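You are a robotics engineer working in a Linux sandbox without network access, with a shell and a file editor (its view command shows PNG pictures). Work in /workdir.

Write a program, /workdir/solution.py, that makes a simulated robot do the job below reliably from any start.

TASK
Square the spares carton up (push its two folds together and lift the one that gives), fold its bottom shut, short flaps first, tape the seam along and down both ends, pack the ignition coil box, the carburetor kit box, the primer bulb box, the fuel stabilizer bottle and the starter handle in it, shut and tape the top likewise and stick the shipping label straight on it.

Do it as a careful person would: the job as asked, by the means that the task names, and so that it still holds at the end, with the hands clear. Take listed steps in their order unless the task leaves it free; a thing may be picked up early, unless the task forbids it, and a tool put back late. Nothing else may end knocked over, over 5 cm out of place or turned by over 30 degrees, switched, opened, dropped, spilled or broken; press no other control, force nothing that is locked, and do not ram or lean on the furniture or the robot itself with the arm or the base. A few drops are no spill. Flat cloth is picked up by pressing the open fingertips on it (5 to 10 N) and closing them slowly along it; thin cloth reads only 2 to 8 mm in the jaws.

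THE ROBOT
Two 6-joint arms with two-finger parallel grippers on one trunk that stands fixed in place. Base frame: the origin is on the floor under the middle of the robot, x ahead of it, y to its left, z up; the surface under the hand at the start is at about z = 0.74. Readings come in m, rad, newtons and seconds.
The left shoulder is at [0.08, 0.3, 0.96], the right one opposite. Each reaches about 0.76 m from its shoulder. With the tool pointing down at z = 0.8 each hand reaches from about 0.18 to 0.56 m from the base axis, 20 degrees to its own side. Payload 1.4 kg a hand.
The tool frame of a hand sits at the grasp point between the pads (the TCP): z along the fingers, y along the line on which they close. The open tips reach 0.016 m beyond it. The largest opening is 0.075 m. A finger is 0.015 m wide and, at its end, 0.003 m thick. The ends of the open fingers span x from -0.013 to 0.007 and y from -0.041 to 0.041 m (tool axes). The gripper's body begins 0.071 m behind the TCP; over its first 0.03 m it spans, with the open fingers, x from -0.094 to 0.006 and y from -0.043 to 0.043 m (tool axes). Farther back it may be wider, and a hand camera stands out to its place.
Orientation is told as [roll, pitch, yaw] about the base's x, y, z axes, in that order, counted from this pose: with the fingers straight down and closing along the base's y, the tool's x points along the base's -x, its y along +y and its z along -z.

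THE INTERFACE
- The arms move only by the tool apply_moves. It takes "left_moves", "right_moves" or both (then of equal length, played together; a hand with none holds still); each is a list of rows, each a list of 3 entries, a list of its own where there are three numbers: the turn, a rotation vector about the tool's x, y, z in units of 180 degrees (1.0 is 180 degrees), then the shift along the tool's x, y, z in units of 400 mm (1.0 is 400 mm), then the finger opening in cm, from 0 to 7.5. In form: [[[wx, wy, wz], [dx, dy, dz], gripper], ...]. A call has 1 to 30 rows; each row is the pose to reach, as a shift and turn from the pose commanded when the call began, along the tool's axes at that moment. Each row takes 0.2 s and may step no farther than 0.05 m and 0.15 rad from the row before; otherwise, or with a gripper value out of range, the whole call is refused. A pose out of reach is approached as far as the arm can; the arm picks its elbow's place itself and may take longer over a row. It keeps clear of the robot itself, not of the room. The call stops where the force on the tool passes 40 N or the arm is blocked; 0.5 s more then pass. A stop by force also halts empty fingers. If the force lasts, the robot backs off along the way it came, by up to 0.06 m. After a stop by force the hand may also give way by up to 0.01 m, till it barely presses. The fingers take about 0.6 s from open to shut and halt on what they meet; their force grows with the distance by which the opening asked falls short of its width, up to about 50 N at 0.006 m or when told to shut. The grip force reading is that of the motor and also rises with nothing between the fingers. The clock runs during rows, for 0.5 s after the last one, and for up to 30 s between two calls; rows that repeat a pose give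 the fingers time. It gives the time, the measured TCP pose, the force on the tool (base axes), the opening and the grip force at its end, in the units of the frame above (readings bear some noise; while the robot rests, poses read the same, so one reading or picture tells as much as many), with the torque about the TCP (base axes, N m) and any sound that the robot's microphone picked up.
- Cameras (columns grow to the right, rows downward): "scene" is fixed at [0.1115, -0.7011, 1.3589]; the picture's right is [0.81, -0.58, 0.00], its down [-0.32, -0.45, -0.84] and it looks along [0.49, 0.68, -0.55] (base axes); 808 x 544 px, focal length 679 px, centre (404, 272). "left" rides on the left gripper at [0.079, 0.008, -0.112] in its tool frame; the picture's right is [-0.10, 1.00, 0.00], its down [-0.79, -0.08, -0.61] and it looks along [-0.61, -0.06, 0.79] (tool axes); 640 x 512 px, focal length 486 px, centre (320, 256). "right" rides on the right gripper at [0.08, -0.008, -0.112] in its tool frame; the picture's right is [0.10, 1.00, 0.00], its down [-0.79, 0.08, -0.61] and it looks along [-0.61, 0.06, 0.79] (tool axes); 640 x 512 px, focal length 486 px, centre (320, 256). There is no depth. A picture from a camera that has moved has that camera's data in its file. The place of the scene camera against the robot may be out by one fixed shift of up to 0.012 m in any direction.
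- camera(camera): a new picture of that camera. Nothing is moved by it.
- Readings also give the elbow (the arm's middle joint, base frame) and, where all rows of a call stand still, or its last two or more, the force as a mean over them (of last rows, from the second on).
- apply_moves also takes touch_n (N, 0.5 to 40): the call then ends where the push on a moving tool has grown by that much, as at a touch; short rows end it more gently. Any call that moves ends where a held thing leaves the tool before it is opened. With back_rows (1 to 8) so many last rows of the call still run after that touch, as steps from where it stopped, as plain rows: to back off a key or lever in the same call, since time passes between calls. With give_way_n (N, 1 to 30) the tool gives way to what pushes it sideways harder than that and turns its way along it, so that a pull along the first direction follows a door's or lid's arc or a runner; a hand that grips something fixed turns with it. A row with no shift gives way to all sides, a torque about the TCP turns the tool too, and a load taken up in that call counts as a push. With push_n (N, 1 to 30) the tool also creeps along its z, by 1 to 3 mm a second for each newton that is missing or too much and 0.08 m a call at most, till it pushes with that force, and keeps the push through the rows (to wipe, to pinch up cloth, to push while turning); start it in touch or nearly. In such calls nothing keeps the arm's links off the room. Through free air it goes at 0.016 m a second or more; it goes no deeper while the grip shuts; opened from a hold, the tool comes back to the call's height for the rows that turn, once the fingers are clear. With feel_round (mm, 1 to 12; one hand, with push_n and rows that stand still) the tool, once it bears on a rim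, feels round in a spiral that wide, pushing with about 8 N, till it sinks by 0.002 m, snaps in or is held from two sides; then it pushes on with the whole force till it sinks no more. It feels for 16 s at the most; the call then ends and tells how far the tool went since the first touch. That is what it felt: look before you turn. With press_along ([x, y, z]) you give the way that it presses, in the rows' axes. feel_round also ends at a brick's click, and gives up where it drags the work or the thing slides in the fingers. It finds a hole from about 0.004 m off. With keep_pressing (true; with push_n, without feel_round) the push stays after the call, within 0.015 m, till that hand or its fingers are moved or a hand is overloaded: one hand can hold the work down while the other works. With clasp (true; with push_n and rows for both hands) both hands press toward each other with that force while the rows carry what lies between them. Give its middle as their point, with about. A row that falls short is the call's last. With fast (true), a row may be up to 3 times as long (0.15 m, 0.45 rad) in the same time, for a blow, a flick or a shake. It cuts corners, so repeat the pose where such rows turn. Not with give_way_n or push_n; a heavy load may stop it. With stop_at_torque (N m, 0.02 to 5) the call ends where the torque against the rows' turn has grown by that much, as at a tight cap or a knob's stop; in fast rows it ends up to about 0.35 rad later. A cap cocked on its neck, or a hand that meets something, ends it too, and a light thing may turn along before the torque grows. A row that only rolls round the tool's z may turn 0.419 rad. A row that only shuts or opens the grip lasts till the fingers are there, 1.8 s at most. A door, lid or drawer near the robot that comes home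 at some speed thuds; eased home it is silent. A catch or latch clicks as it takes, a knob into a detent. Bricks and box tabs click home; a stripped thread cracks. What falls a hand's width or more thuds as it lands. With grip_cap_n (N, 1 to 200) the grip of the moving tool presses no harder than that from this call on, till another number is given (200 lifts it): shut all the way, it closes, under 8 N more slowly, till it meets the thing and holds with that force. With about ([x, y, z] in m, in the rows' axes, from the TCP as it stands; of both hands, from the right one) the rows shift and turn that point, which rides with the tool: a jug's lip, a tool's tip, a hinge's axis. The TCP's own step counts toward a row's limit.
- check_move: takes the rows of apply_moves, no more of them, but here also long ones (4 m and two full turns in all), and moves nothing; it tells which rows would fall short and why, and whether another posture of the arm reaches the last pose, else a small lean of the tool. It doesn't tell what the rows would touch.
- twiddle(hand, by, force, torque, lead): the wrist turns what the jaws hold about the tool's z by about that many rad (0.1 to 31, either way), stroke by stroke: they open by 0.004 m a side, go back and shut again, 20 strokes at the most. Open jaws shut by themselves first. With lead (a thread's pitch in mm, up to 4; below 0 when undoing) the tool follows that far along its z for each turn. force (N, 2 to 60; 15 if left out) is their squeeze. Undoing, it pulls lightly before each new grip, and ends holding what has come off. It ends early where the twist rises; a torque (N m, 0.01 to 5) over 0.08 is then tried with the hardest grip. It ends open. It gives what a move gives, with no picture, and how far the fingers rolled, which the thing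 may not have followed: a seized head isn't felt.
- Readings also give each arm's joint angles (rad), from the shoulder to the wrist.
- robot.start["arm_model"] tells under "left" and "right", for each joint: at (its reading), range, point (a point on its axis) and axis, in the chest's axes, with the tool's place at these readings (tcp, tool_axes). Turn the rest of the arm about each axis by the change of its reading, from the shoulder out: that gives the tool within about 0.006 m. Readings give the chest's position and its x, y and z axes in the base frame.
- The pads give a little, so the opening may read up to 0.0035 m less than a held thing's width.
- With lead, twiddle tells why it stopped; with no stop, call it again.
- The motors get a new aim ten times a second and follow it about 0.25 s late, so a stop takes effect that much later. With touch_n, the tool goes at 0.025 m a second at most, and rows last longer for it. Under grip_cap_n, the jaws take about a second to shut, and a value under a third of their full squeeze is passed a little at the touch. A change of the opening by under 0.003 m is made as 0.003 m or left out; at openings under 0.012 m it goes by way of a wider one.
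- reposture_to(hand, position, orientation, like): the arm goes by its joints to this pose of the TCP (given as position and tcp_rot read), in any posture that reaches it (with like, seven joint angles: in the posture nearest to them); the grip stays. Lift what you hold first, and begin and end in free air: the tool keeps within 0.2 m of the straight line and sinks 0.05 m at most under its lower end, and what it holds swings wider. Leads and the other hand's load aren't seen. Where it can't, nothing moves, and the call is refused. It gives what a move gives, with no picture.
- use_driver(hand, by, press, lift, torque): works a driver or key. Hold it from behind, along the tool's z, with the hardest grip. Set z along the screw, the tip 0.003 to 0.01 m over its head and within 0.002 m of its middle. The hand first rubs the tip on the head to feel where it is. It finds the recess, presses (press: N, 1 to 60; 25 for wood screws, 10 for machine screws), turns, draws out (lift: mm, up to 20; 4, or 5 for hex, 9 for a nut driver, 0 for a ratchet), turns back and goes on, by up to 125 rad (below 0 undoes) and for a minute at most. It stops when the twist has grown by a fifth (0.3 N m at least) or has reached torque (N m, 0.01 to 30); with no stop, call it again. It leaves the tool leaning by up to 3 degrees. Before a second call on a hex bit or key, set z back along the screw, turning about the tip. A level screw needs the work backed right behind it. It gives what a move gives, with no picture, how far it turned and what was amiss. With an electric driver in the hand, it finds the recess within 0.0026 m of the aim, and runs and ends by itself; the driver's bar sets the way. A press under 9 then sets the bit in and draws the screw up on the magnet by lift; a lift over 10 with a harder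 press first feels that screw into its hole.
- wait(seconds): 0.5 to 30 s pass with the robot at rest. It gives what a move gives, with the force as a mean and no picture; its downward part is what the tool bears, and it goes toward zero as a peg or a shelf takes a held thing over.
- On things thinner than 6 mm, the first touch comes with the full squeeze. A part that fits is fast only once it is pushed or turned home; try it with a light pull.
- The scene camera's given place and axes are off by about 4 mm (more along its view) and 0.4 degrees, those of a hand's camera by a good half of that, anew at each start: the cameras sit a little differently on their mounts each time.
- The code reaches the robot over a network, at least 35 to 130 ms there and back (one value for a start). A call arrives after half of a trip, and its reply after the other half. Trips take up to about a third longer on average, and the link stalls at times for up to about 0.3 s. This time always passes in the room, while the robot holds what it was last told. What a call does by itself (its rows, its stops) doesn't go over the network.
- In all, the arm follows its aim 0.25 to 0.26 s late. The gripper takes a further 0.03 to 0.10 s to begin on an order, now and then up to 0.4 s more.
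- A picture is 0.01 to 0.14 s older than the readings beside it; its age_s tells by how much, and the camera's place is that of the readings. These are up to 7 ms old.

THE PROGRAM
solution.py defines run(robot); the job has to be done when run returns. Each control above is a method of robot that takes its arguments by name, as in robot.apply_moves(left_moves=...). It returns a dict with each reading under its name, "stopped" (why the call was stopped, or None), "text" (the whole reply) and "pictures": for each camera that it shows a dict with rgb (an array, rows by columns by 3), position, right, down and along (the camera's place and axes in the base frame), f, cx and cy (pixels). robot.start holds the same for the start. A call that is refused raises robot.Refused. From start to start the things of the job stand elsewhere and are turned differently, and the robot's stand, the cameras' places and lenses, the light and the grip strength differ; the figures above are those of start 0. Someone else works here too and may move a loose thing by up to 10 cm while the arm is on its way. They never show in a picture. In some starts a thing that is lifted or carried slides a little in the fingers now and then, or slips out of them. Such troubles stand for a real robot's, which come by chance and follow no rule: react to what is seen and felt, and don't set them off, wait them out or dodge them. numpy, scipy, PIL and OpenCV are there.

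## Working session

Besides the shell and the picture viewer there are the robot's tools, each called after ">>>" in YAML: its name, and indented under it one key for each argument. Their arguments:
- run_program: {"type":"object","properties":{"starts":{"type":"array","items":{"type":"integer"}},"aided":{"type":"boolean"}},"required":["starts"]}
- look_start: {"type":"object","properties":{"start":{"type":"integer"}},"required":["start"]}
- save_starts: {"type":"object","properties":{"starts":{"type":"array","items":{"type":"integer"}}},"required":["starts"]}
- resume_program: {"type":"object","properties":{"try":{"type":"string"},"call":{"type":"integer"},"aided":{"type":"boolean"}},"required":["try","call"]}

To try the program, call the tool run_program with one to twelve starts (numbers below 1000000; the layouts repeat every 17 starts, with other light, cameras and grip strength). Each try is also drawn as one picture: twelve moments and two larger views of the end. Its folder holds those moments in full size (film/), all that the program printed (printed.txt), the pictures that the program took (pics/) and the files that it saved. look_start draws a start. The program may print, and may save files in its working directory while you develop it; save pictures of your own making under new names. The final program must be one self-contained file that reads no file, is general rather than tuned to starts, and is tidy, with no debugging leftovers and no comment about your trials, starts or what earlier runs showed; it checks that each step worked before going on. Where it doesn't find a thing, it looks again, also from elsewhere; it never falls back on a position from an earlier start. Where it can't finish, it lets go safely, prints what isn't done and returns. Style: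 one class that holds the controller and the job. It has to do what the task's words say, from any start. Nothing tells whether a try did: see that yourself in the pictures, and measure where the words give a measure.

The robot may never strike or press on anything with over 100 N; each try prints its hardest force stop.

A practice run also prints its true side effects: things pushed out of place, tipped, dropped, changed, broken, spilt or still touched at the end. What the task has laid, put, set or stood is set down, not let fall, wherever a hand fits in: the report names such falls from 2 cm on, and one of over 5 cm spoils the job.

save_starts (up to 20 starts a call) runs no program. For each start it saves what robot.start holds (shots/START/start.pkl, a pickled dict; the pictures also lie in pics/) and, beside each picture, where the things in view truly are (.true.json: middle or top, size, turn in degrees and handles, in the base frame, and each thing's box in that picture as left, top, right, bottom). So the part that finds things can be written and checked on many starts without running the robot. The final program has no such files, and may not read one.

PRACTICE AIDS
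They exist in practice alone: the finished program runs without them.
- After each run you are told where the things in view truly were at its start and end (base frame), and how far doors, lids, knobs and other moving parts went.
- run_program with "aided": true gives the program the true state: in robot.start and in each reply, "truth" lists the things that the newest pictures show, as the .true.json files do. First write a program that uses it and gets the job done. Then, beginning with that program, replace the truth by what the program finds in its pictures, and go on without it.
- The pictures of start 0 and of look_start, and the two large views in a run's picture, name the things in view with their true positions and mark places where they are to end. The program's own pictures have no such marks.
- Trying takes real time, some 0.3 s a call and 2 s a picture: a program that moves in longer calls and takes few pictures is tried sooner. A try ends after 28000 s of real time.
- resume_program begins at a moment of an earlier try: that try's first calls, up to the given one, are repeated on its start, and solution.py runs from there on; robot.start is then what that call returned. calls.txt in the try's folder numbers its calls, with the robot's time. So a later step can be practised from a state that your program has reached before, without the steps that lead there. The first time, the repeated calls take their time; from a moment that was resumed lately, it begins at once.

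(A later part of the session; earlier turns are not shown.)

```bash
cd /workdir && cat src/i_pack.py src/j_run.py src/z_dev.py
```

```text
    # ------------------------------------------------------------ packing

    def plan_stowing(self, name):
        axes, slot = about(UP, heading(seam(self.carton, 90)[1])), SPARES[name].slot
        goal = make_thing(self.carton.origin - (HEIGHT / 2 - 1.5 * CARD) * UP + axes @ slot, axes)
        return self.plan_move(name, goal, HEIGHT + 0.03 - slot[2], np.sign(slot[1]) * vec(0, 5, 10, 14, 17))

    def packed(self, name):
        return box_distance(self.things[name].origin, [(self.carton.origin, self.carton.axes, vec(LENGTH, WIDTH, 1) / 2)])[0] < 0

    def pack(self, name):
        for tries in range(5):
            if self.packed(name):
                return
            self.stand(TOP, self.across)
            plan = self.things[name].axes[2, 2] > 0.5 and self.plan_stowing(name)
            if plan and (plan.worth > 0.3 or tries):
                self.transfer(name, plan)
                self.trace("packed", plan.hand)  #D
                self.see_carton()
            else:
                self.bring(name, self.work_zone())
        raise RuntimeError(f"the {name} can't be put into the carton")

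    # ------------------------------------------------------------ the label

    @staticmethod
    def label_pose(carton, pinch, angle, rise=0.0):
        """The tool pose in which the label's free end lies on its spot and the label rises from there at this angle."""
        top, along = seam(carton, 70)
        end, R = top + LABEL_ASIDE * np.cross(UP, along) + LABEL[1] / 2 * along, about(UP, heading(along) - 90) @ pinch
        return end + 0.99 * (LABEL[1] - PINCH) * (UP * sin(angle) - along * cos(angle)) + rise * UP - R @ TIP, R

    def plan_label(self, bearing):
        """How the right hand pinches the label so that it can also lay it on the carton when that has this bearing."""
        feeder, carton = self.things["label feeder"], standing(self.carton, origin=self.across.origin)
        carton = shifted(carton, (0, 0, wrap(bearing - heading(carton.axes[:, 0]), 180)))
        tilt, flip = np.array(list(product((28, 35, 42, 49), (0, 180)))).T
        G = about(X, -90 - tilt) @ about(UP, flip)
        g = LABEL_END + PINCH * Y - G @ TIP
        boxes = self.obstacles("carton", "label feeder", *SPARES) + moved(SHAPES["label feeder"][:1], feeder.origin, feeder.axes)
        stages = [(feeder.origin + (g + shift) @ feeder.axes.T, feeder.axes @ G, boxes + panels(carton))
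                  for shift in (ZERO, -0.035 * Y, PEEL)]
        stages += [(*self.label_pose(shifted(carton, (0, 0, twist)), G, *stage), boxes, panels(carton))
                   for stage, twist in product(((55, 0.03), (5,)), (-4, 4))]
        k, worth = self.best("right", stages, (tilt - 28) / 25, 0)
        print("   label plan", bearing, k, round(worth, 2))  #D
        return SimpleNamespace(worth=worth, place=carton, grasp=k is not None and (g[k], G[k]))

    def take_label(self, place, axes):
        """Pinches the label's end, coming level with it, and draws it off the feeder."""
        self.nudge("right", grip=0, hold=6, grip_cap_n=200)
        self.empty_grip = self.reading["right_grasp_force"]
        self.approach("right", "label feeder", (place - 0.035 * Y, axes), 3.0)
        feeder = self.things["label feeder"]
        self.move({"right": [gripping(feeder, (place - 0.025 * Y, axes))]}, speed=0.04)
        self.settle("right")
        self.move({"right": [gripping(feeder, (place, axes))]}, speed=0.04)
        self.nudge("right", grip=0, hold=5, grip_cap_n=200)
        print("   label grip", self.reading["right_width"], self.reading["right_grasp_force"], self.empty_grip)  #D
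        self.hold("right", "label", (place, axes))
        self.nudge("right", feeder.axes @ PEEL, speed=0.05)
        hanging = np.array([(x, r * cos(42), -r * sin(42)) for x in (-0.025, 0.025) for r in (0.04, 0.07, 0.1)])
        self.hand["right"].held = np.c_[hanging @ axes + TIP, np.full(6, 0.015)]

    def lay_label(self):
        """Lands the label's free end, lowers it taut, and lets go while the left hand holds it down."""
        (top, along), pinch = seam(self.carton, 70), self.hand["right"].grasp[1]
        across, steep = np.cross(UP, along), 14 - np.degrees(np.arcsin(pinch[2, 2]))
        spots, boxes = touching(top + LABEL_ASIDE * across, UP, self.turns), self.obstacles("carton")
        low = arm_balls(self.arm["right"], self.solve("right", *self.label_pose(self.carton, pinch, 5))[0], hand_balls(-1, 0))
        k, _ = self.best("left", [(spots + x * along + z * UP, self.turns, boxes, panels(self.carton), other)
                                  for x, z, other in ((0.035, 0, low), (0.035, 0.03, low), (-0.05, 0, None))],
                         1 + self.turns[:, :, 2] @ unit(UP + 0.5 * along))
        if k is None:
            raise RuntimeError("the left hand can't press the label on")
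        self.travel("right", *self.label_pose(self.carton, pinch, steep, 0.03))
        self.check_carton()
        self.settle("right")
        self.move({"right": [self.label_pose(self.carton, pinch, angle) for angle in np.linspace(steep, 5, 6)]}, speed=0.04)
        self.hold("right")
        self.travel("left", spots[k] + 0.035 * along + 0.03 * UP, self.turns[k], 0)
        self.move({"left": [(spots[k] + 0.035 * along,), (None, None, None, -6 * UP)]}, speed=0.05)
        self.nudge("right", grip=1.0, hold=2)
        self.nudge("right", -0.04 * along, speed=0.04)
        self.nudge("right", 0.05 * (UP - along))
        self.park("right")
        way = [(None, None, None, ZERO), (self.aim("left")[0] + 0.008 * UP,)]
        for i, x in enumerate(np.linspace(0.047, -0.047, 6)):
            for y in (-0.025, 0, 0.025)[::1 - 2 * (i % 2)]:
                p = spots[k] + x * along + y * across
                way += [(p + gap * UP, None, None, -push * UP) for gap, push in (
                    (0.008, 0), (0, 2.4), (0, 4.8), (0, 4.8), (0, 2.4), (0.008, 0))]
        self.move({"left": way}, speed=0.14)
        self.nudge("left", 0.04 * UP)
        self.trace("labelled", "left")  #D

    def label(self):
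        if not self.hand["right"].load:
            plan = max(map(self.plan_label, (80, 70, 60, 50)), key=lambda plan: min(plan.worth, 0.8))
            if not plan.grasp:
                raise RuntimeError("the label is out of reach")
            self.stand(TOP, plan.place)
            self.park("left")
            self.take_label(*plan.grasp)
        self.lay_label()

    def check_label(self):
        """Looks whether the label lies straight on the top."""
        self.see_carton()
        top, along = seam(self.carton, 70)
        guess = make_thing(top + LABEL_ASIDE * np.cross(UP, along), about(UP, heading(along) - 90))
        pictures = [picture for h in HANDS for picture in self.view(h, top, 0.3, facing=UP)]
        change, share, seen = fit(lambda trial: [(moved([(ZERO, *LABEL_BOX[1:])], **vars(shifted(guess, trial))), "white")],
                                  ZERO, POSE_SPREAD, pictures, FAR, FURNITURE)
        print("   label seen", change, round(share, 2), seen, self.T.get("shipping label", {}).get("yaw"))  #D
        if share < 0.5 or abs(change[2]) > 8:
            raise RuntimeError("the label doesn't lie straight on the carton")

    # ------------------------------------------------------------ the whole job

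    def open_top(self):
        self.stand(TOP, self.across)
        self.splay(TOP, SHORT, -80)

    def let_go(self):
        """Takes the hands off what they touch, and sets down what they hold where it came from."""
        self.move({h: [(*self.pose(h), None, ZERO)] for h in HANDS}, speed=0.05, strict=False)
        for h in HANDS:
            self.back_off(h)
        for h, hand in self.hand.items():
            if hand.load in WARES:
                self.put(h, self.homes[hand.load])

    def recover(self):
        """Lets go, and looks at the carton and for what has fallen. What fell over the carton and isn't beside it lies in it."""
        self.let_go()
        if self.across:
            self.see_carton()
        if self.astray:
            name, h = self.astray
            try:
                self.see(name, h)
            except RuntimeError:
                if name not in SPARES or not self.packed(name):
                    raise
            if name in SPARES:
                self.homes.pop(name, None)
            self.astray = None

    def attempt(self, step, *args):
        """Does a step; after a failure it lets go, looks and tries again. Tells whether the step was done."""
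        for self.failures in range(7):
            try:
                if self.failures:
                    self.recover()
                step(*args)
                return True
            except (RuntimeError, self.robot.Refused) as trouble:
                print("Trouble:", trouble)
                self.note()  #D
        return False

    def begin(self):
        self.survey()
        self.choose_places()

    def steps(self):
        def shut(end, name):
            return [(f"folding the {name}'s short flaps", self.shut_short, end),
                    (f"folding the {name}'s long flaps", self.shut_long, end), (f"taping the {name}", self.tape, end)]

        return [("finding the things", self.begin), ("squaring the carton up", self.square_up), *shut(BOTTOM, "bottom"),
                ("standing the carton upright", self.open_top), *[(f"packing the {name}", self.pack, name) for name in SPARES],
                *shut(TOP, "top"), ("labelling the carton", self.label), ("checking the label", self.check_label)]

    def work(self, steps):
        while steps and self.attempt(*steps[0][1:]):
            self.mark(steps[0][0])  #D
            steps = steps[1:]
        if steps:
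            self.attempt(self.let_go)
            print("Not done:", ", ".join(step[0] for step in steps))
        for h in HANDS:
            self.attempt(self.park, h)


import pickle, os, time as _time, traceback
np.set_printoptions(precision=4, suppress=True, linewidth=220)
_LOG = open("log.txt", "w") if os.getcwd() != "/workdir" else __import__("sys").stdout
_print = print
def print(*a): _LOG.write(" ".join(str(x) for x in a) + "\n"); _LOG.flush()
WN = ["front", "right", "back", "left"]
class Spy:
    def __init__(s, robot, dev): s.robot, s.dev, s.start, s.Refused = robot, dev, robot.start, robot.Refused
    def __getattr__(s, name):
        def call(**kw):
            r = getattr(s.robot, name)(**kw); s.dev.n += 1; s.dev.upd(r)
            x = [l for l in r.get("text", "").split("\n") if l and not l.startswith(("t:", "left_", "right_", "chest", "right joints", "left joints", "stops so far"))]
            if r.get("stopped") or "out of reach" in r.get("text", ""): print("  STOP", s.dev.n, x)
            elif name != "camera" and x: print("  TEXT", s.dev.n, x)
            return r
        return call
def true_pose(t, n): return vec(*t["centre"][:2], t["yaw"] - 90 * (n == "starter handle"))
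class Dev(Packer):
    def __init__(s, robot, state=None):
        s.n = 0; s.k = 0; s.T = {}; s.seen = {}; s.upd(robot.start); s._fake = getattr(robot, "rows", None) == 0
        start = robot.start
        if state:
            first = pickle.load(open(f"/workdir/runs/{state[0]}/pics.pkl", "rb"))
            robot.start = start = dict(first, **{k: v for k, v in start.items() if k != "pictures"})
        else: pickle.dump(start, open("pics.pkl", "wb"))
        super().__init__(Spy(robot, s))
        if state:
            pickle.dump(first, open("pics.pkl", "wb"))
            f = open(f"/workdir/runs/{state[0]}/states.pkl", "rb"); got = None
            try:
                while True:
                    n, b = pickle.load(f)
                    if n <= state[1]: got = b
            except EOFError: pass
            s.__dict__.update(pickle.loads(got)); s.n = state[1]
            for c in [s.carton, s.across, s.slanted, *s.maybe]:
                if c and not hasattr(c, "taped"): c.taped = ()
            for h in HANDS:
                if not hasattr(s.hand[h], "grasp"): s.hold(h)
    def upd(s, r):
        if r.get("truth"): s.seen = {t["name"].replace("red ", ""): t for t in r["truth"]}; s.T.update(s.seen)
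    def keep(s, picture, shot, cover):
        if s._fake: return
        rec = dict(n=s.n, t=s.reading["t"], png=cv2.imencode(".png", shot["rgb"], [16, 1])[1], cover=np.float32(cover), truth=s.seen,
                   **{k: v for k, v in vars(picture).items() if k != "image"})
        picture.n = s.n
        with open("pics.pkl", "ab") as f: pickle.dump(rec, f)
    def off(s, name, thing):
        if name == "carton":
            c = s.true_carton(s.T)
            if c is None: return "?"
            R = thing.axes @ c.axes.T
            return "%.0f %.0f %.0f mm %.1f deg sk %.0f/%.0f" % (*(1e3 * (thing.origin - c.origin)), np.degrees(rotvec_of(R))[2], thing.skew, c.skew)
        if name not in s.T: return "at %.3f %.3f %.0f" % (*thing.origin[:2], heading(thing.axes[:, 0]))
        t = true_pose(s.T[name], name)
        return "%.0f %.0f mm %.1f deg" % (*(1e3 * (thing.origin[:2] - t[:2])), wrap(heading(thing.axes[:, 0]) - t[2], 180 if "box" in name else 360))
    def judge(s, name, found):
        print("   find", name[:7], f"#{s.n}", " | ".join(s.off(name, t) + " %.2f %d" % (sh, t.seen) for t, sh in sorted(found, key=lambda x: -x[1])[:2]))
    def mark(s, name):
        print("MARK", name, "call", s.n, "t", s.reading["t"], "cpu %.0f" % _time.process_time()); s.save()
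    def save(s):
        b = pickle.dumps({k: v for k, v in s.__dict__.items() if k not in ("robot", "reading", "turns") and not k.startswith("_")})
        with open("states.pkl", "ab") as f: pickle.dump((s.n, b), f)
    def play(s, rows, **kw):
        s.save()
        try: return super().play(rows, **kw)
        finally: s.save()
    def true_carton(s, T=None):
        T = s.seen if T is None else T
        c = altered(s.carton) if s.carton else make_carton(ZERO, np.eye(3), 2.); c.flaps = c.flaps.copy(); names = {"spares carton": 0}
        for i, w in enumerate(WN):
            if i: names[f"spares carton {w} wall"] = i
            for e, en in enumerate(("bottom", "top")):
                n = f"spares carton {w} {en} flap"; names[n] = 4 + 4 * e + i
                if n in T: c.flaps[e, i] = T[n]["now"]
            if i and f"spares carton {w} wall" in T: a = T[f"spares carton {w} wall"]["now"]; c.skew = 180 - a if i == 2 else a
        c0 = altered(c, origin=ZERO, axes=np.eye(3)); P = panels(c0); A, B = [], []
        for n, k in names.items():
            if n in T:
                A.append(P[k][0]); B.append(T[n]["centre"])
                if k >= 4: A.append(flap_frame(c0, k // 4 - 1, k % 4, 0)[0]); B.append(T[n]["pivot"])
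        if len(A) < 4: return None
        A, B = np.array(A), np.array(B); R = Rotation.align_vectors(B - B.mean(0), A - A.mean(0))[0].as_matrix()
        c.axes, c.origin = R, B.mean(0) - R @ A.mean(0); c.known = [k for n, k in names.items() if n in T]
        return c
    def show(s, c):
        if c is None: return "unseen"
        z = c.axes[:, 2]; f = lambda e: " ".join("%d" % c.flaps[e, i] if 4 + 4 * e + i in getattr(c, "known", range(12)) else "?" for i in range(4))
        return f"at {c.origin.round(3)} x {heading(c.axes[:, 0]):.1f} z {z.round(2)} skew {c.skew:.0f} bot [{f(0)}] top [{f(1)}]"
    def rep(s, *hands):
        for h in hands or HANDS:
            (p, R), (a, Ra) = s.pose(h), s.aim(h)
            print(f"  #{s.n} t={s.reading['t']} {h[0]} pt", s.point(h).round(3), "e", (1e3 * (s.point(h) - a - Ra @ s.hand[h].contact)).round(1), "deg", np.degrees(rotvec_of(R @ Ra.T)).round(1), "F", s.reading[h + "_ft_force"], "w", s.reading[h + "_width"], s.reading[h + "_grasp_force"])
    def snap(s, name, *cams):
        s.k += 1; T = {}
        for c in cams or ("scene",):
            p = s.robot.camera(camera=c)["pictures"][c]; T.update(s.seen)
            cv2.imwrite(f"s{s.k:02d}_{name}_{c}.jpg", np.ascontiguousarray(p["rgb"][:, :, ::-1]), [1, 90])
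        c = s.true_carton(T); print("==", name, f"#{s.n}", s.show(c)); return c
    def true_things(s):
        s.things = {n: make_thing(vec(*t["centre"][:2], TABLE if n not in SPARES else t["foot_top_z"][0]), about(UP, true_pose(t, n)[2])) for n, t in s.T.items() if n in SHAPES}
    def trace(s, name, *cams):
        s.snap(name, "scene", *cams); s.rep()
    def sweep(s,works,goal):
        ok=super().sweep(works,goal)
        if s._fake:
            s.move({w.hand:[w.at(goal)] for w in works})
            for w in works: w.angle=goal
        return ok or s._fake
    def note(s):
        print("    at", " < ".join(f"{f.name}:{f.lineno}" for f in traceback.extract_tb(__import__("sys").exc_info()[2])[::-1][:5]), f"#{s.n}"); s.snap("trouble")
```

```bash
cd /workdir && cat src/a_geo.py src/b_things.py
```

```text
"""Squares a flat carton up, shuts and tapes its bottom, packs it, shuts and tapes its top and labels it."""
import re
from functools import cache, reduce
from itertools import product
from types import SimpleNamespace

import cv2
import numpy as np
from scipy.optimize import least_squares
from scipy.spatial.transform import Rotation

HANDS = ("left", "right")
SIDE = {"left": 1, "right": -1}
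OTHER = {"left": "right", "right": "left"}
X, Y, UP = np.eye(3)
ZERO = np.zeros(3)
DOWN = np.diag([-1.0, 1.0, -1.0])
CUBE = np.array(list(product((-1, 0, 1), repeat=3)))
TABLE = 0.74

# The arms: which of the seven readings are real joints, how stiff they are (N m / rad), the lag that
# their friction leaves (rad) and how far they give beyond what their motors read (rad / N m).
JOINTS = [0, 1, 3, 4, 5, 6]
STIFFNESS = np.array([80.0, 80.0, 80.0, 10.0, 10.0, 10.0])
FRICTION = np.array([0.007, 0.007, 0.010, 0.009, 0.007, 0.009])
FLEX = np.radians([0.09, 0.09, 0.12, 0.3, 0.3, 0.3])
TIP = np.array([-0.003, 0.0, 0.016])
COLUMN, ARM_BALLS = np.array([0.06, 0.3, 0.0]), 11


# ---------------------------------------------------------------- geometry

def vec(*values):
    return np.array(values, float)


def norm(v):
    return np.linalg.norm(v, axis=-1)


def unit(v):
    return v / (norm(v)[..., None] + 1e-12)


def sin(degrees):
    return np.sin(np.radians(degrees))


def cos(degrees):
    return np.cos(np.radians(degrees))


def wrap(degrees, period=360):
    return (degrees + period / 2) % period - period / 2


def heading(v):
    return np.degrees(np.arctan2(v[1], v[0]))


def level(degrees):
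    """The level unit vector with this heading."""
    return vec(cos(degrees), sin(degrees), 0)


def turn(rotvec):
    return Rotation.from_rotvec(rotvec).as_matrix()


def about(axis, degrees):
    return turn(np.multiply.outer(np.radians(degrees), axis))


def rotvec_of(R):
    return Rotation.from_matrix(R).as_rotvec()


def frame(z, x):
    """The axes with z as given and x as near to the given as can be."""
    z = unit(z)
    x = unit(x - z * (x @ z))
    return np.stack([x, np.cross(z, x), z], 1)


def box_distance(points, boxes):
    """Signed distances of points (..., 3) from boxes (centre, axes, half sizes): (..., boxes)."""
    centre, axes, half = (np.array(part) for part in zip(*boxes))
    local = points @ axes.transpose(1, 0, 2).reshape(3, -1) - np.einsum("bi,bij->bj", centre, axes).ravel()
    out = np.abs(local.reshape(*points.shape[:-1], -1, 3)) - half
    beyond = np.maximum(out, 0)
    return np.sqrt(np.einsum("...i,...i", beyond, beyond)) + np.minimum(out.max(-1), 0)


def moved(boxes, origin, axes):
    return [(origin + axes @ c, axes @ R, half) for c, R, half in boxes]


# ---------------------------------------------------------------- arms

def make_arm(model, chest, chest_axes):
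    """An arm's geometry in the base frame, with its errors: joint offsets (6), base shift (3), camera mount (6)."""
    axis = unit(np.array(model["axis"])[JOINTS] @ chest_axes)
    return SimpleNamespace(
        at=np.array(model["at"])[JOINTS], range=np.array(model["range"])[JOINTS],
        point=np.array(model["point"])[JOINTS] @ chest_axes + chest, axis=axis,
        skew=np.array([np.cross(np.eye(3), a) for a in axis]),
        tcp=np.array(model["tcp"]) @ chest_axes + chest,
        tool=Rotation.from_matrix((np.array(model["tool_axes"]) @ chest_axes).T).as_matrix(), error=np.zeros(15))


def forward(arm, q):
    """For joint angles (n, 6): the tool's places and axes, and a point on each joint's axis and its direction."""
    d = np.atleast_2d(q) - arm.at
    R, t = np.broadcast_to(np.eye(3), (len(d), 3, 3)), np.zeros((len(d), 3))
    points, axes = [], []
    for i, K in enumerate(arm.skew):
        points.append(R @ arm.point[i] + t)
        axes.append(R @ arm.axis[i])
        R = R @ (np.eye(3) + np.sin(d[:, i, None, None]) * K + (1 - np.cos(d[:, i, None, None])) * (K @ K))
        t = points[-1] - R @ arm.point[i]
    return R @ arm.tcp + t, R @ arm.tool, np.stack(points, 1), np.stack(axes, 1)


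def inverse(arm, p, R):
    """Joint angles for tool poses (n, 3), (n, 3, 3) in closed form, and how far inside their ranges they lie."""
    p, R = np.atleast_2d(p), R.reshape(-1, 3, 3)
    across, z0 = arm.axis[1], arm.tool[:, 2]
    out0 = np.cross(across, UP)

    def planar(v):
        return v @ out0 + 1j * v[2]

    wrist0 = arm.point[5] + arm.axis[5] * ((arm.point[4] - arm.point[5]) @ arm.axis[5])
    upper, fore = planar(arm.point[2] - arm.point[1]), planar(arm.point[3] - arm.point[2])
    wrist = p + R @ (arm.tool.T @ (wrist0 - arm.tcp)) - arm.point[0]
    swing = np.arctan2(wrist[:, 1], wrist[:, 0])
    out = np.stack([np.cos(swing), np.sin(swing), 0 * swing], 1)
    z = R[:, :, 2]
    pitch = -np.angle(((z * out).sum(1) + 1j * z[:, 2]) / planar(z0))
    span = ((wrist * out).sum(1) + 1j * wrist[:, 2] - planar(wrist0 - arm.point[3]) * np.exp(-1j * pitch)
            - planar(arm.point[1] - arm.point[0]))
    stretch = (abs(span) ** 2 - abs(upper) ** 2 - abs(fore) ** 2) / (2 * abs(upper) * abs(fore))
    elbow = np.arccos(np.clip(stretch, -1, 1)) + np.angle(fore / upper)
    shoulder = -np.angle(span / (upper + fore * np.exp(-1j * elbow)))
    yaw = np.arcsin(np.clip((z * np.cross(UP, out)).sum(1), -1, 1)) - np.arcsin(z0 @ across)
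    link = planar(arm.axis[4]) * np.exp(-1j * pitch)
    link = out * link.real[:, None] + UP * link.imag[:, None]
    roll = np.angle((arm.axis[4] @ (arm.tool[:, 0] + 1j * arm.tool[:, 1])) / (link * (R[:, :, 0] + 1j * R[:, :, 1])).sum(1))
    q = arm.at + np.stack([
        np.sign(arm.axis[0, 2]) * (swing - np.arctan2(out0[1], out0[0])), shoulder, elbow, pitch - shoulder - elbow,
        yaw * np.sign(np.cross(arm.axis[4], z0) @ across), roll * np.sign(arm.axis[5] @ z0)], 1)
    middle = arm.range.mean(1)
    q = (q - middle + np.pi) % (2 * np.pi) - np.pi + middle
    margin = np.minimum(q - arm.range[:, 0], arm.range[:, 1] - q).min(1)
    return q, np.min([margin, 1.2 * (0.99 - stretch), 3 * (norm(wrist[:, :2]) - 0.06)], 0)


def joint_torques(points, axes, at, force):
    """The torques about the joints of a force (n, 3) that acts at (n, 3)."""
    return (np.cross(axes, at[:, None] - points) * np.reshape(force, (-1, 1, 3))).sum(2)


def own_weight(arm, q):
    """The torques of the arm's own weight about its joints."""
    p, R, P, A = forward(arm, q)
    lumps = np.stack([(P[:, 1] + P[:, 2]) / 2, P[:, 2], (P[:, 2] + P[:, 3]) / 2, P[:, 3], P[:, 4], P[:, 5],
                      p + R @ vec(-0.04, 0, -0.08)], 1)
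    mass = (vec(2, 2, 3, 3, 4, 5, 6) > np.arange(6)[:, None]) * vec(1, 0.4, 0.6, 0.4, 0.4, 0.4, 0.7)
    lever = mass @ lumps - mass.sum(1)[:, None] * P
    return -9.81 * (A[..., 0] * lever[..., 1] - A[..., 1] * lever[..., 0])


def hand_balls(side, opening):
    """Balls (x, y, z, radius) in the tool's axes that fill the hand; the first four are the fingertips."""
    gap = opening / 200
    balls = [(x, s * (gap + 0.0015), 0.0135, 0.0025) for s in (-1, 1) for x in (-0.006, 0.0)]
    for z, back, radius in ((0.003, -0.011, 0.003), (-0.008, -0.016, 0.004), (-0.02, -0.03, 0.006),
                            (-0.034, -0.05, 0.008), (-0.048, -0.068, 0.01), (-0.062, -0.086, 0.011)):
        for x in np.linspace(back + radius, 0.006 - radius, int((0.006 - back) / (2.6 * radius)) + 1):
            balls += [(x, s * (gap + radius), z, radius) for s in (-1, 1)]
    balls += [(x, y, -0.086, 0.017) for x in (-0.079, -0.044, -0.009) for y in (-0.029, 0, 0.029)]
    balls += [(-0.044, 0, -0.115, 0.034), (-0.044, 0, -0.15, 0.034)]
    balls += [(0.01, side * 0.004, -0.125, 0.012), (0.035, side * 0.006, -0.125, 0.009),
              (0.058, side * 0.007, -0.124, 0.009), (0.087, side * 0.008, -0.123, 0.021)]
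    return np.array(balls)


def arm_balls(arm, q, carried):
    """Centres (n, m, 3) and radii (m) of the balls that fill the hand with what it carries, and the arm."""
    p, R, P, A = forward(arm, q)
    upper, fore = P[:, 2] - P[:, 1], P[:, 3] - P[:, 2]
    crank = 0.06 * unit(np.cross(fore, A[:, 1]))
    wrist = p + R @ vec(-0.044, 0, -0.167)
    links = [P[:, 1] + f * upper for f in (0.3, 0.55, 0.8, 1.0)]
    links += [P[:, 2] + f * fore + (1 - f) * crank for f in (0.2, 0.4, 0.6, 0.8, 1.0)]
    links += [(P[:, 3] + wrist) / 2, wrist + 0.055 * unit(P[:, 4] - wrist)]
    centres = np.concatenate([p[:, None] + carried[:, :3] @ R.transpose(0, 2, 1), np.stack(links, 1)], 1)
    return centres + arm.error[6:9], np.r_[carried[:, 3], 0.04, 0.04, 0.04, 0.048, 0.048, np.full(6, 0.038)]


def tool_turns(step=10, rolls=24):
    """Tool orientations spread evenly over all that point down or about level."""
    count = int(41253 / step ** 2)
    height = 1 - 2 * (np.arange(count) + 0.5) / count
    aims = [frame(level(137.508 * i) * np.sqrt(1 - h * h) + h * UP, X + 0.01 * Y) for i, h in enumerate(height) if h < 0.1]
    return (np.array(aims)[:, None] @ turn(np.outer(np.arange(rolls) * 2 * np.pi / rolls, UP))).reshape(-1, 3, 3)


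def touching(point, normal, R):
    """The TCP's place at which the shut fingertips, turned as R (..., 3, 3), touch a face at this point."""
    reach = 0.004 * np.abs(normal @ R[..., 0].T) + 0.003 * np.abs(normal @ R[..., 1].T)
    return point - R @ TIP + np.multiply.outer(reach, normal)


# ---------------------------------------------------------------- the things of the job

LENGTH, WIDTH, HEIGHT, CARD, FLAP = 0.21, 0.15, 0.096, 0.0035, 0.075
FLAT = vec((LENGTH + WIDTH) / 2 + CARD, HEIGHT / 2 + FLAP, 1)
BOTTOM, TOP = 0, 1
LONG, SHORT = (0, 2), (1, 3)
CREASE = (0.3, 0.23)
FURNITURE = [(vec(0.5, 0, TABLE - 0.05), np.eye(3), vec(0.6, 0.9, 0.05)),
             (vec(0.05, 0, 0.8), np.eye(3), vec(0.125, 0.445, 0.065)),
             (vec(0, 0, 1.3), np.eye(3), vec(0.05, 0.05, 0.5))]

# The tape gun as it lies on its side: x from the handle to the roller, z up from the table. The roller's middle is
# given as it sags when the gun is held by its handle.
ROLLER, ROLLER_RADIUS = vec(0.1425, -0.048, 0.024), 0.012
ROLL, HANDLE = vec(0.039, 0.008, 0.031), vec(-0.0875, -0.0185, 0.0285)
GUN_BOXES = [(HANDLE, np.eye(3), vec(0.066, 0.011, 0.017)), (ROLL, np.eye(3), vec(0.05, 0.05, 0.027)),
             (vec(0.115, -0.027, 0.028), about(UP, -40), vec(0.047, 0.017, 0.028))]
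GUN_BALLS = np.array([(*(HANDLE + x * X), 0.018) for x in (-0.05, -0.02, 0.01, 0.04)]
                     + [(*(ROLL + 0.036 * level(a) + z * UP), 0.018) for a in range(0, 360, 45) for z in (-0.012, 0.012)]
                     + [(*(ROLLER + vec(x, y, z)), 0.012) for x, y in ((0, 0), (-0.022, 0.016), (-0.045, 0.025))
                        for z in (-0.011, 0.007, 0.021)])
GUN_GRASP = vec(-0.04, -0.0185, 0.023), np.diag([1.0, -1.0, -1.0])

# How far the roller goes down the ends and how near to an edge, how hard it presses, and how the gun's nose
# leads (degrees) at places along the seam.
LEGS, BRINK, ROLLER_FORCE = 0.046, 0.01, 5.5
LEANS = [-0.1, -0.02, 0.1, 0.12], [0, -5, -44, -48]


def make_spare(size, slot, stretch, width):
    size = vec(*size)
    balls = np.c_[CUBE[1::3] * (size - size[2]) / 2 + size[2] / 2 * UP, np.full(9, size[2] / 2 + 0.002)]
    return SimpleNamespace(size=size, slot=vec(*slot), stretch=stretch, width=width, squeeze=15, weight=0.7,
                           middle=size[2] / 2 * UP, balls=balls)


# The spares in the order of packing: the size (the jaws close along y), the place on the carton's floor (along,
# across, up), and the stretch of x and the width at which to grip. What is tall goes to the middle, so that the
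# short flaps can be creased down into the carton.
SPARES = {"carburetor kit box": make_spare((0.075, 0.048, 0.024), (-0.045, -0.032, 0), (-0.024, 0.024), 0.048),
          "fuel stabilizer bottle": make_spare((0.088, 0.044, 0.026), (0.046, -0.032, 0), (-0.026, 0.006), 0.044),
          "ignition coil box": make_spare((0.085, 0.052, 0.036), (0, 0.031, 0), (-0.02, 0.02), 0.052),
          "primer bulb box": make_spare((0.05, 0.04, 0.032), (0, -0.039, 0.026), (-0.008, 0.008), 0.04),
          "starter handle": make_spare((0.044, 0.078, 0.02), (0, 0.029, 0.036), (0.01, 0.01), 0.026)}
WARES = SPARES | {"tape gun": SimpleNamespace(width=0.023, squeeze=200, weight=4.5, middle=vec(0.022, -0.006, 0.028), balls=GUN_BALLS)}

# The label's feeder has its front toward -y, and the label juts out over it.
LABEL, LABEL_END, PEEL = vec(0.076, 0.114, 0), vec(0, -0.083, 0.075), vec(0, -0.072, 0.054)
PINCH, LABEL_ASIDE = 0.014, 0.028
LABEL_BOX = (LABEL_END + LABEL[1] / 2 * Y, np.eye(3), LABEL / 2 + 0.0002 * UP)
SHAPES = {name: [(spare.size[2] / 2 * UP, np.eye(3), spare.size / 2)] for name, spare in SPARES.items()}
SHAPES["starter handle"] = [(vec(-0.012, 0, 0.01), np.eye(3), vec(0.01, 0.039, 0.01)),
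                            (vec(0.01, 0, 0.01), np.eye(3), vec(0.012, 0.0105, 0.008))]
SHAPES["tape gun"] = GUN_BOXES
SHAPES["label feeder"] = [(0.0375 * UP, np.eye(3), vec(0.06, 0.059, 0.0375)), LABEL_BOX]
SHAPES["leaflet"] = [(vec(0, -0.048, 0.133), about(X, 70), vec(0.21, 0.141, 0.003)),
                     (vec(0, 0.03, 0.09), np.eye(3), vec(0.15, 0.065, 0.09))]
SHAPES["unknown"] = [(vec(0.3, 0, 0.8), np.eye(3), vec(0.8, 0.9, 0.05)), (vec(0.7, 0, 0.8), np.eye(3), vec(0.36, 0.9, 0.2))]


def disc(centre, radius, half_height):
    return [(centre, about(UP, a), vec(radius * cos(11), radius * sin(15), half_height)) for a in range(0, 180, 30)]


# What the things look like: their parts, each with its colours. The first colour tells the thing from the others.
LOOKS = {name: [([(*SHAPES[name][0][:2], SHAPES[name][0][2] - 0.0006)], key + " grey white")]
         for name, key in zip(SPARES, ("green", "red", "blue", "orange card", "dark"))}
LOOKS["fuel stabilizer bottle"] = [([(vec(-0.01, 0, 0.013), np.eye(3), vec(0.0335, 0.0215, 0.0105)),
                                     (vec(0.0335, 0, 0.013), np.eye(3), vec(0.0095, 0.0087, 0.008))], "red grey white"),
                                   ([(vec(-0.01, 0, 0.025), np.eye(3), vec(0.0245, 0.0137, 0.001))], "white")]
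LOOKS["starter handle"] = [([(vec(-0.012, 0, 0.0115), np.eye(3), vec(0.0085, 0.0365, 0.005))]
                            + [(vec(0.008, s * 0.005, 0.011), about(UP, -s * 17), vec(0.012, 0.005, 0.005)) for s in (-1, 1)], "dark")]
LOOKS["leaflet"] = [(SHAPES["leaflet"][:1], "white card")]
LOOKS["label feeder"] = [([(vec(0, 0.003, 0.0365), np.eye(3), vec(0.0575, 0.053, 0.036)), LABEL_BOX], "dark grey white"),
                         ([LABEL_BOX], "white")]
LOOKS["tape gun"] = [([(HANDLE, np.eye(3), vec(0.065, 0.01, 0.015))], "red"), (disc(ROLL, 0.053, 0.024), "card red orange")]


def make_thing(origin, axes):
    return SimpleNamespace(origin=origin, axes=axes)


def make_carton(origin, axes, skew=90.0):
    """A carton: x along it, z to its top, the front wall at +y. Flaps: bottom and top of front, right, back, left."""
    return SimpleNamespace(origin=origin, axes=axes, skew=skew, flaps=np.zeros((2, 4)), taped=())


def altered(thing, **changes):
    return SimpleNamespace(**{**vars(thing), **changes})


def shifted(thing, change):
    """The thing, shifted by x, y and turned about the upright by so many degrees."""
    return altered(thing, origin=thing.origin + vec(*change[:2], 0), axes=about(UP, change[2]) @ thing.axes)


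def bent(carton, end, flaps, angle):
    angles = carton.flaps.copy()
    angles[end, list(flaps)] = angle
    return altered(carton, flaps=angles)


def walls(carton):
    """For each wall: its middle, the direction along it, the direction into the carton and half its length."""
    rise = WIDTH * vec(cos(carton.skew), -sin(carton.skew), 0)
    a, b = -LENGTH / 2 * X, LENGTH / 2 * X
    corners = carton.origin + (np.array([a, b, b + rise, a + rise, a]) - rise / 2) @ carton.axes.T
    along = unit(np.diff(corners, axis=0))
    inward = np.cross(along, carton.axes[:, 2])
    return (corners[:-1] + corners[1:]) / 2 - inward * CARD / 2, along, inward, vec(LENGTH, WIDTH, LENGTH, WIDTH) / 2


def flap_frame(carton, end, wall, angle):
    """A flap's hinge, the direction from there to its edge, and its outer face's normal."""
    middle, _, inward, _ = walls(carton)
    out = (2 * end - 1) * carton.axes[:, 2]
    hinge = middle[wall] + out * (HEIGHT / 2 - CARD * (wall % 2))
    return hinge, out * cos(angle) + inward[wall] * sin(angle), out * sin(angle) - inward[wall] * cos(angle)


def panels(carton):
    """The four walls, the four bottom flaps and the four top flaps as boxes."""
    middle, along, inward, half = walls(carton)
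    z, rim = carton.axes[:, 2], HEIGHT / 2 - CARD * (np.arange(4) % 2)
    boxes = [(middle[i], np.stack([along[i], z, inward[i]], 1), vec(half[i], rim[i], CARD / 2)) for i in range(4)]
    for end, i in product((BOTTOM, TOP), range(4)):
        out, c, s = (2 * end - 1) * z, cos(carton.flaps[end, i]), sin(carton.flaps[end, i])
        edge = out * c + inward[i] * s
        boxes.append((middle[i] + out * rim[i] + edge * FLAP / 2, np.stack([along[i], edge, out * s - inward[i] * c], 1),
                      vec(half[i] - 0.003, FLAP / 2, CARD / 2)))
    return boxes


def lowest(boxes):
    return min(c[2] - np.abs(R[2]) @ half for c, R, half in boxes)


def standing(carton, **changes):
    """The carton, changed, at the height at which it rests on the table."""
    carton = altered(carton, **changes)
    return altered(carton, origin=carton.origin + (TABLE - lowest(panels(carton))) * UP)


def flat_carton(x, y, bearing):
    """The carton as it lies flat on its front wall; the fold that gives points along the bearing."""
    return standing(make_carton(vec(x, y, 0), about(UP, bearing) @ about(X, -90), 2.0))


def opened(carton, skew):
    """The carton with its walls at this angle and its front wall where it was."""
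    return altered(carton, skew=skew, origin=carton.origin + walls(carton)[0][0] - walls(altered(carton, skew=skew))[0][0])


def parts_of(name, thing):
    """What a thing looks like where it is: boxes and their colours."""
    if name == "carton":
        return [(panels(thing), "card")]
    return [(moved(boxes, thing.origin, thing.axes), colours) for boxes, colours in LOOKS[name]]


def lying(name, spot, axes, floor=TABLE):
    """A thing that is turned so and rests on a floor, with its origin over the spot."""
    return make_thing(vec(*spot[:2], floor - lowest(moved(SHAPES[name], ZERO, axes))), axes)


def twins(name, thing):
    """The poses in which a spare looks much as in this one."""
    flipped = altered(thing, origin=thing.origin + thing.axes @ (-0.024 * X * (name == "starter handle")))
    return [shifted(thing, (0, 0, 90)), shifted(flipped, (0, 0, 180))] * bool(name in SPARES and thing.axes[2, 2] > 0.5)


def apart(a, b):
    """How far two poses of a small thing differ."""
    return norm(a.origin - b.origin) + 0.04 * norm(rotvec_of(a.axes.T @ b.axes))


def gripping(thing, grasp):
    """The tool's pose for a grasp, which is its place and axes in the thing's own."""
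    return thing.origin + thing.axes @ grasp[0], thing.axes @ grasp[1]


def jaw_width(name, grasp):
    """How wide a thing is between the jaws."""
    return SPARES[name].size[2] if abs(grasp[1][2, 1]) > 0.5 else WARES[name].width


def seam(carton, toward=150):
    """The middle of the carton's upper face, and the direction along it."""
    along = level(heading(carton.axes[:, 0]))
    return carton.origin + (HEIGHT + CARD) / 2 * UP, along * np.sign(along @ level(toward))


def tape_way(carton):
    """The roller's way up one end, along the seam and down the other: on each face its first and last spot, and the normal."""
    top, along = seam(carton)
    first, last = top - (LENGTH / 2 + CARD) * along, top + (LENGTH / 2 + CARD) * along
    return [(first - LEGS * UP, first - BRINK * UP, -along), (first + BRINK * along, last - BRINK * along, UP),
            (last - BRINK * UP, last - LEGS * UP, along)]


def gun_pose(grasp, carton, spot, normal, gap=0.0, lean=None):
    """The tool pose that puts the roller over a spot of the carton, with the gun's nose leading by lean degrees."""
    (top, along), roller = seam(carton), spot + (ROLLER_RADIUS + gap) * normal
    lean = np.interp((roller - top) @ along, *LEANS) if lean is None else lean
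    axes = frame(np.cross(UP, along), along * sin(lean) - UP * cos(lean))
    return gripping(make_thing(roller - axes @ ROLLER, axes), grasp)


def gun_poses(grasp, carton):
    """Tool poses all along the tape's way."""
    way = tape_way(carton)
    return [gun_pose(grasp, carton, way[0][0], way[0][2], 0.01)] + [
        gun_pose(grasp, carton, spot, normal) for first, last, normal in way for spot in np.linspace(first, last, 5 if normal[2] else 2)]
```

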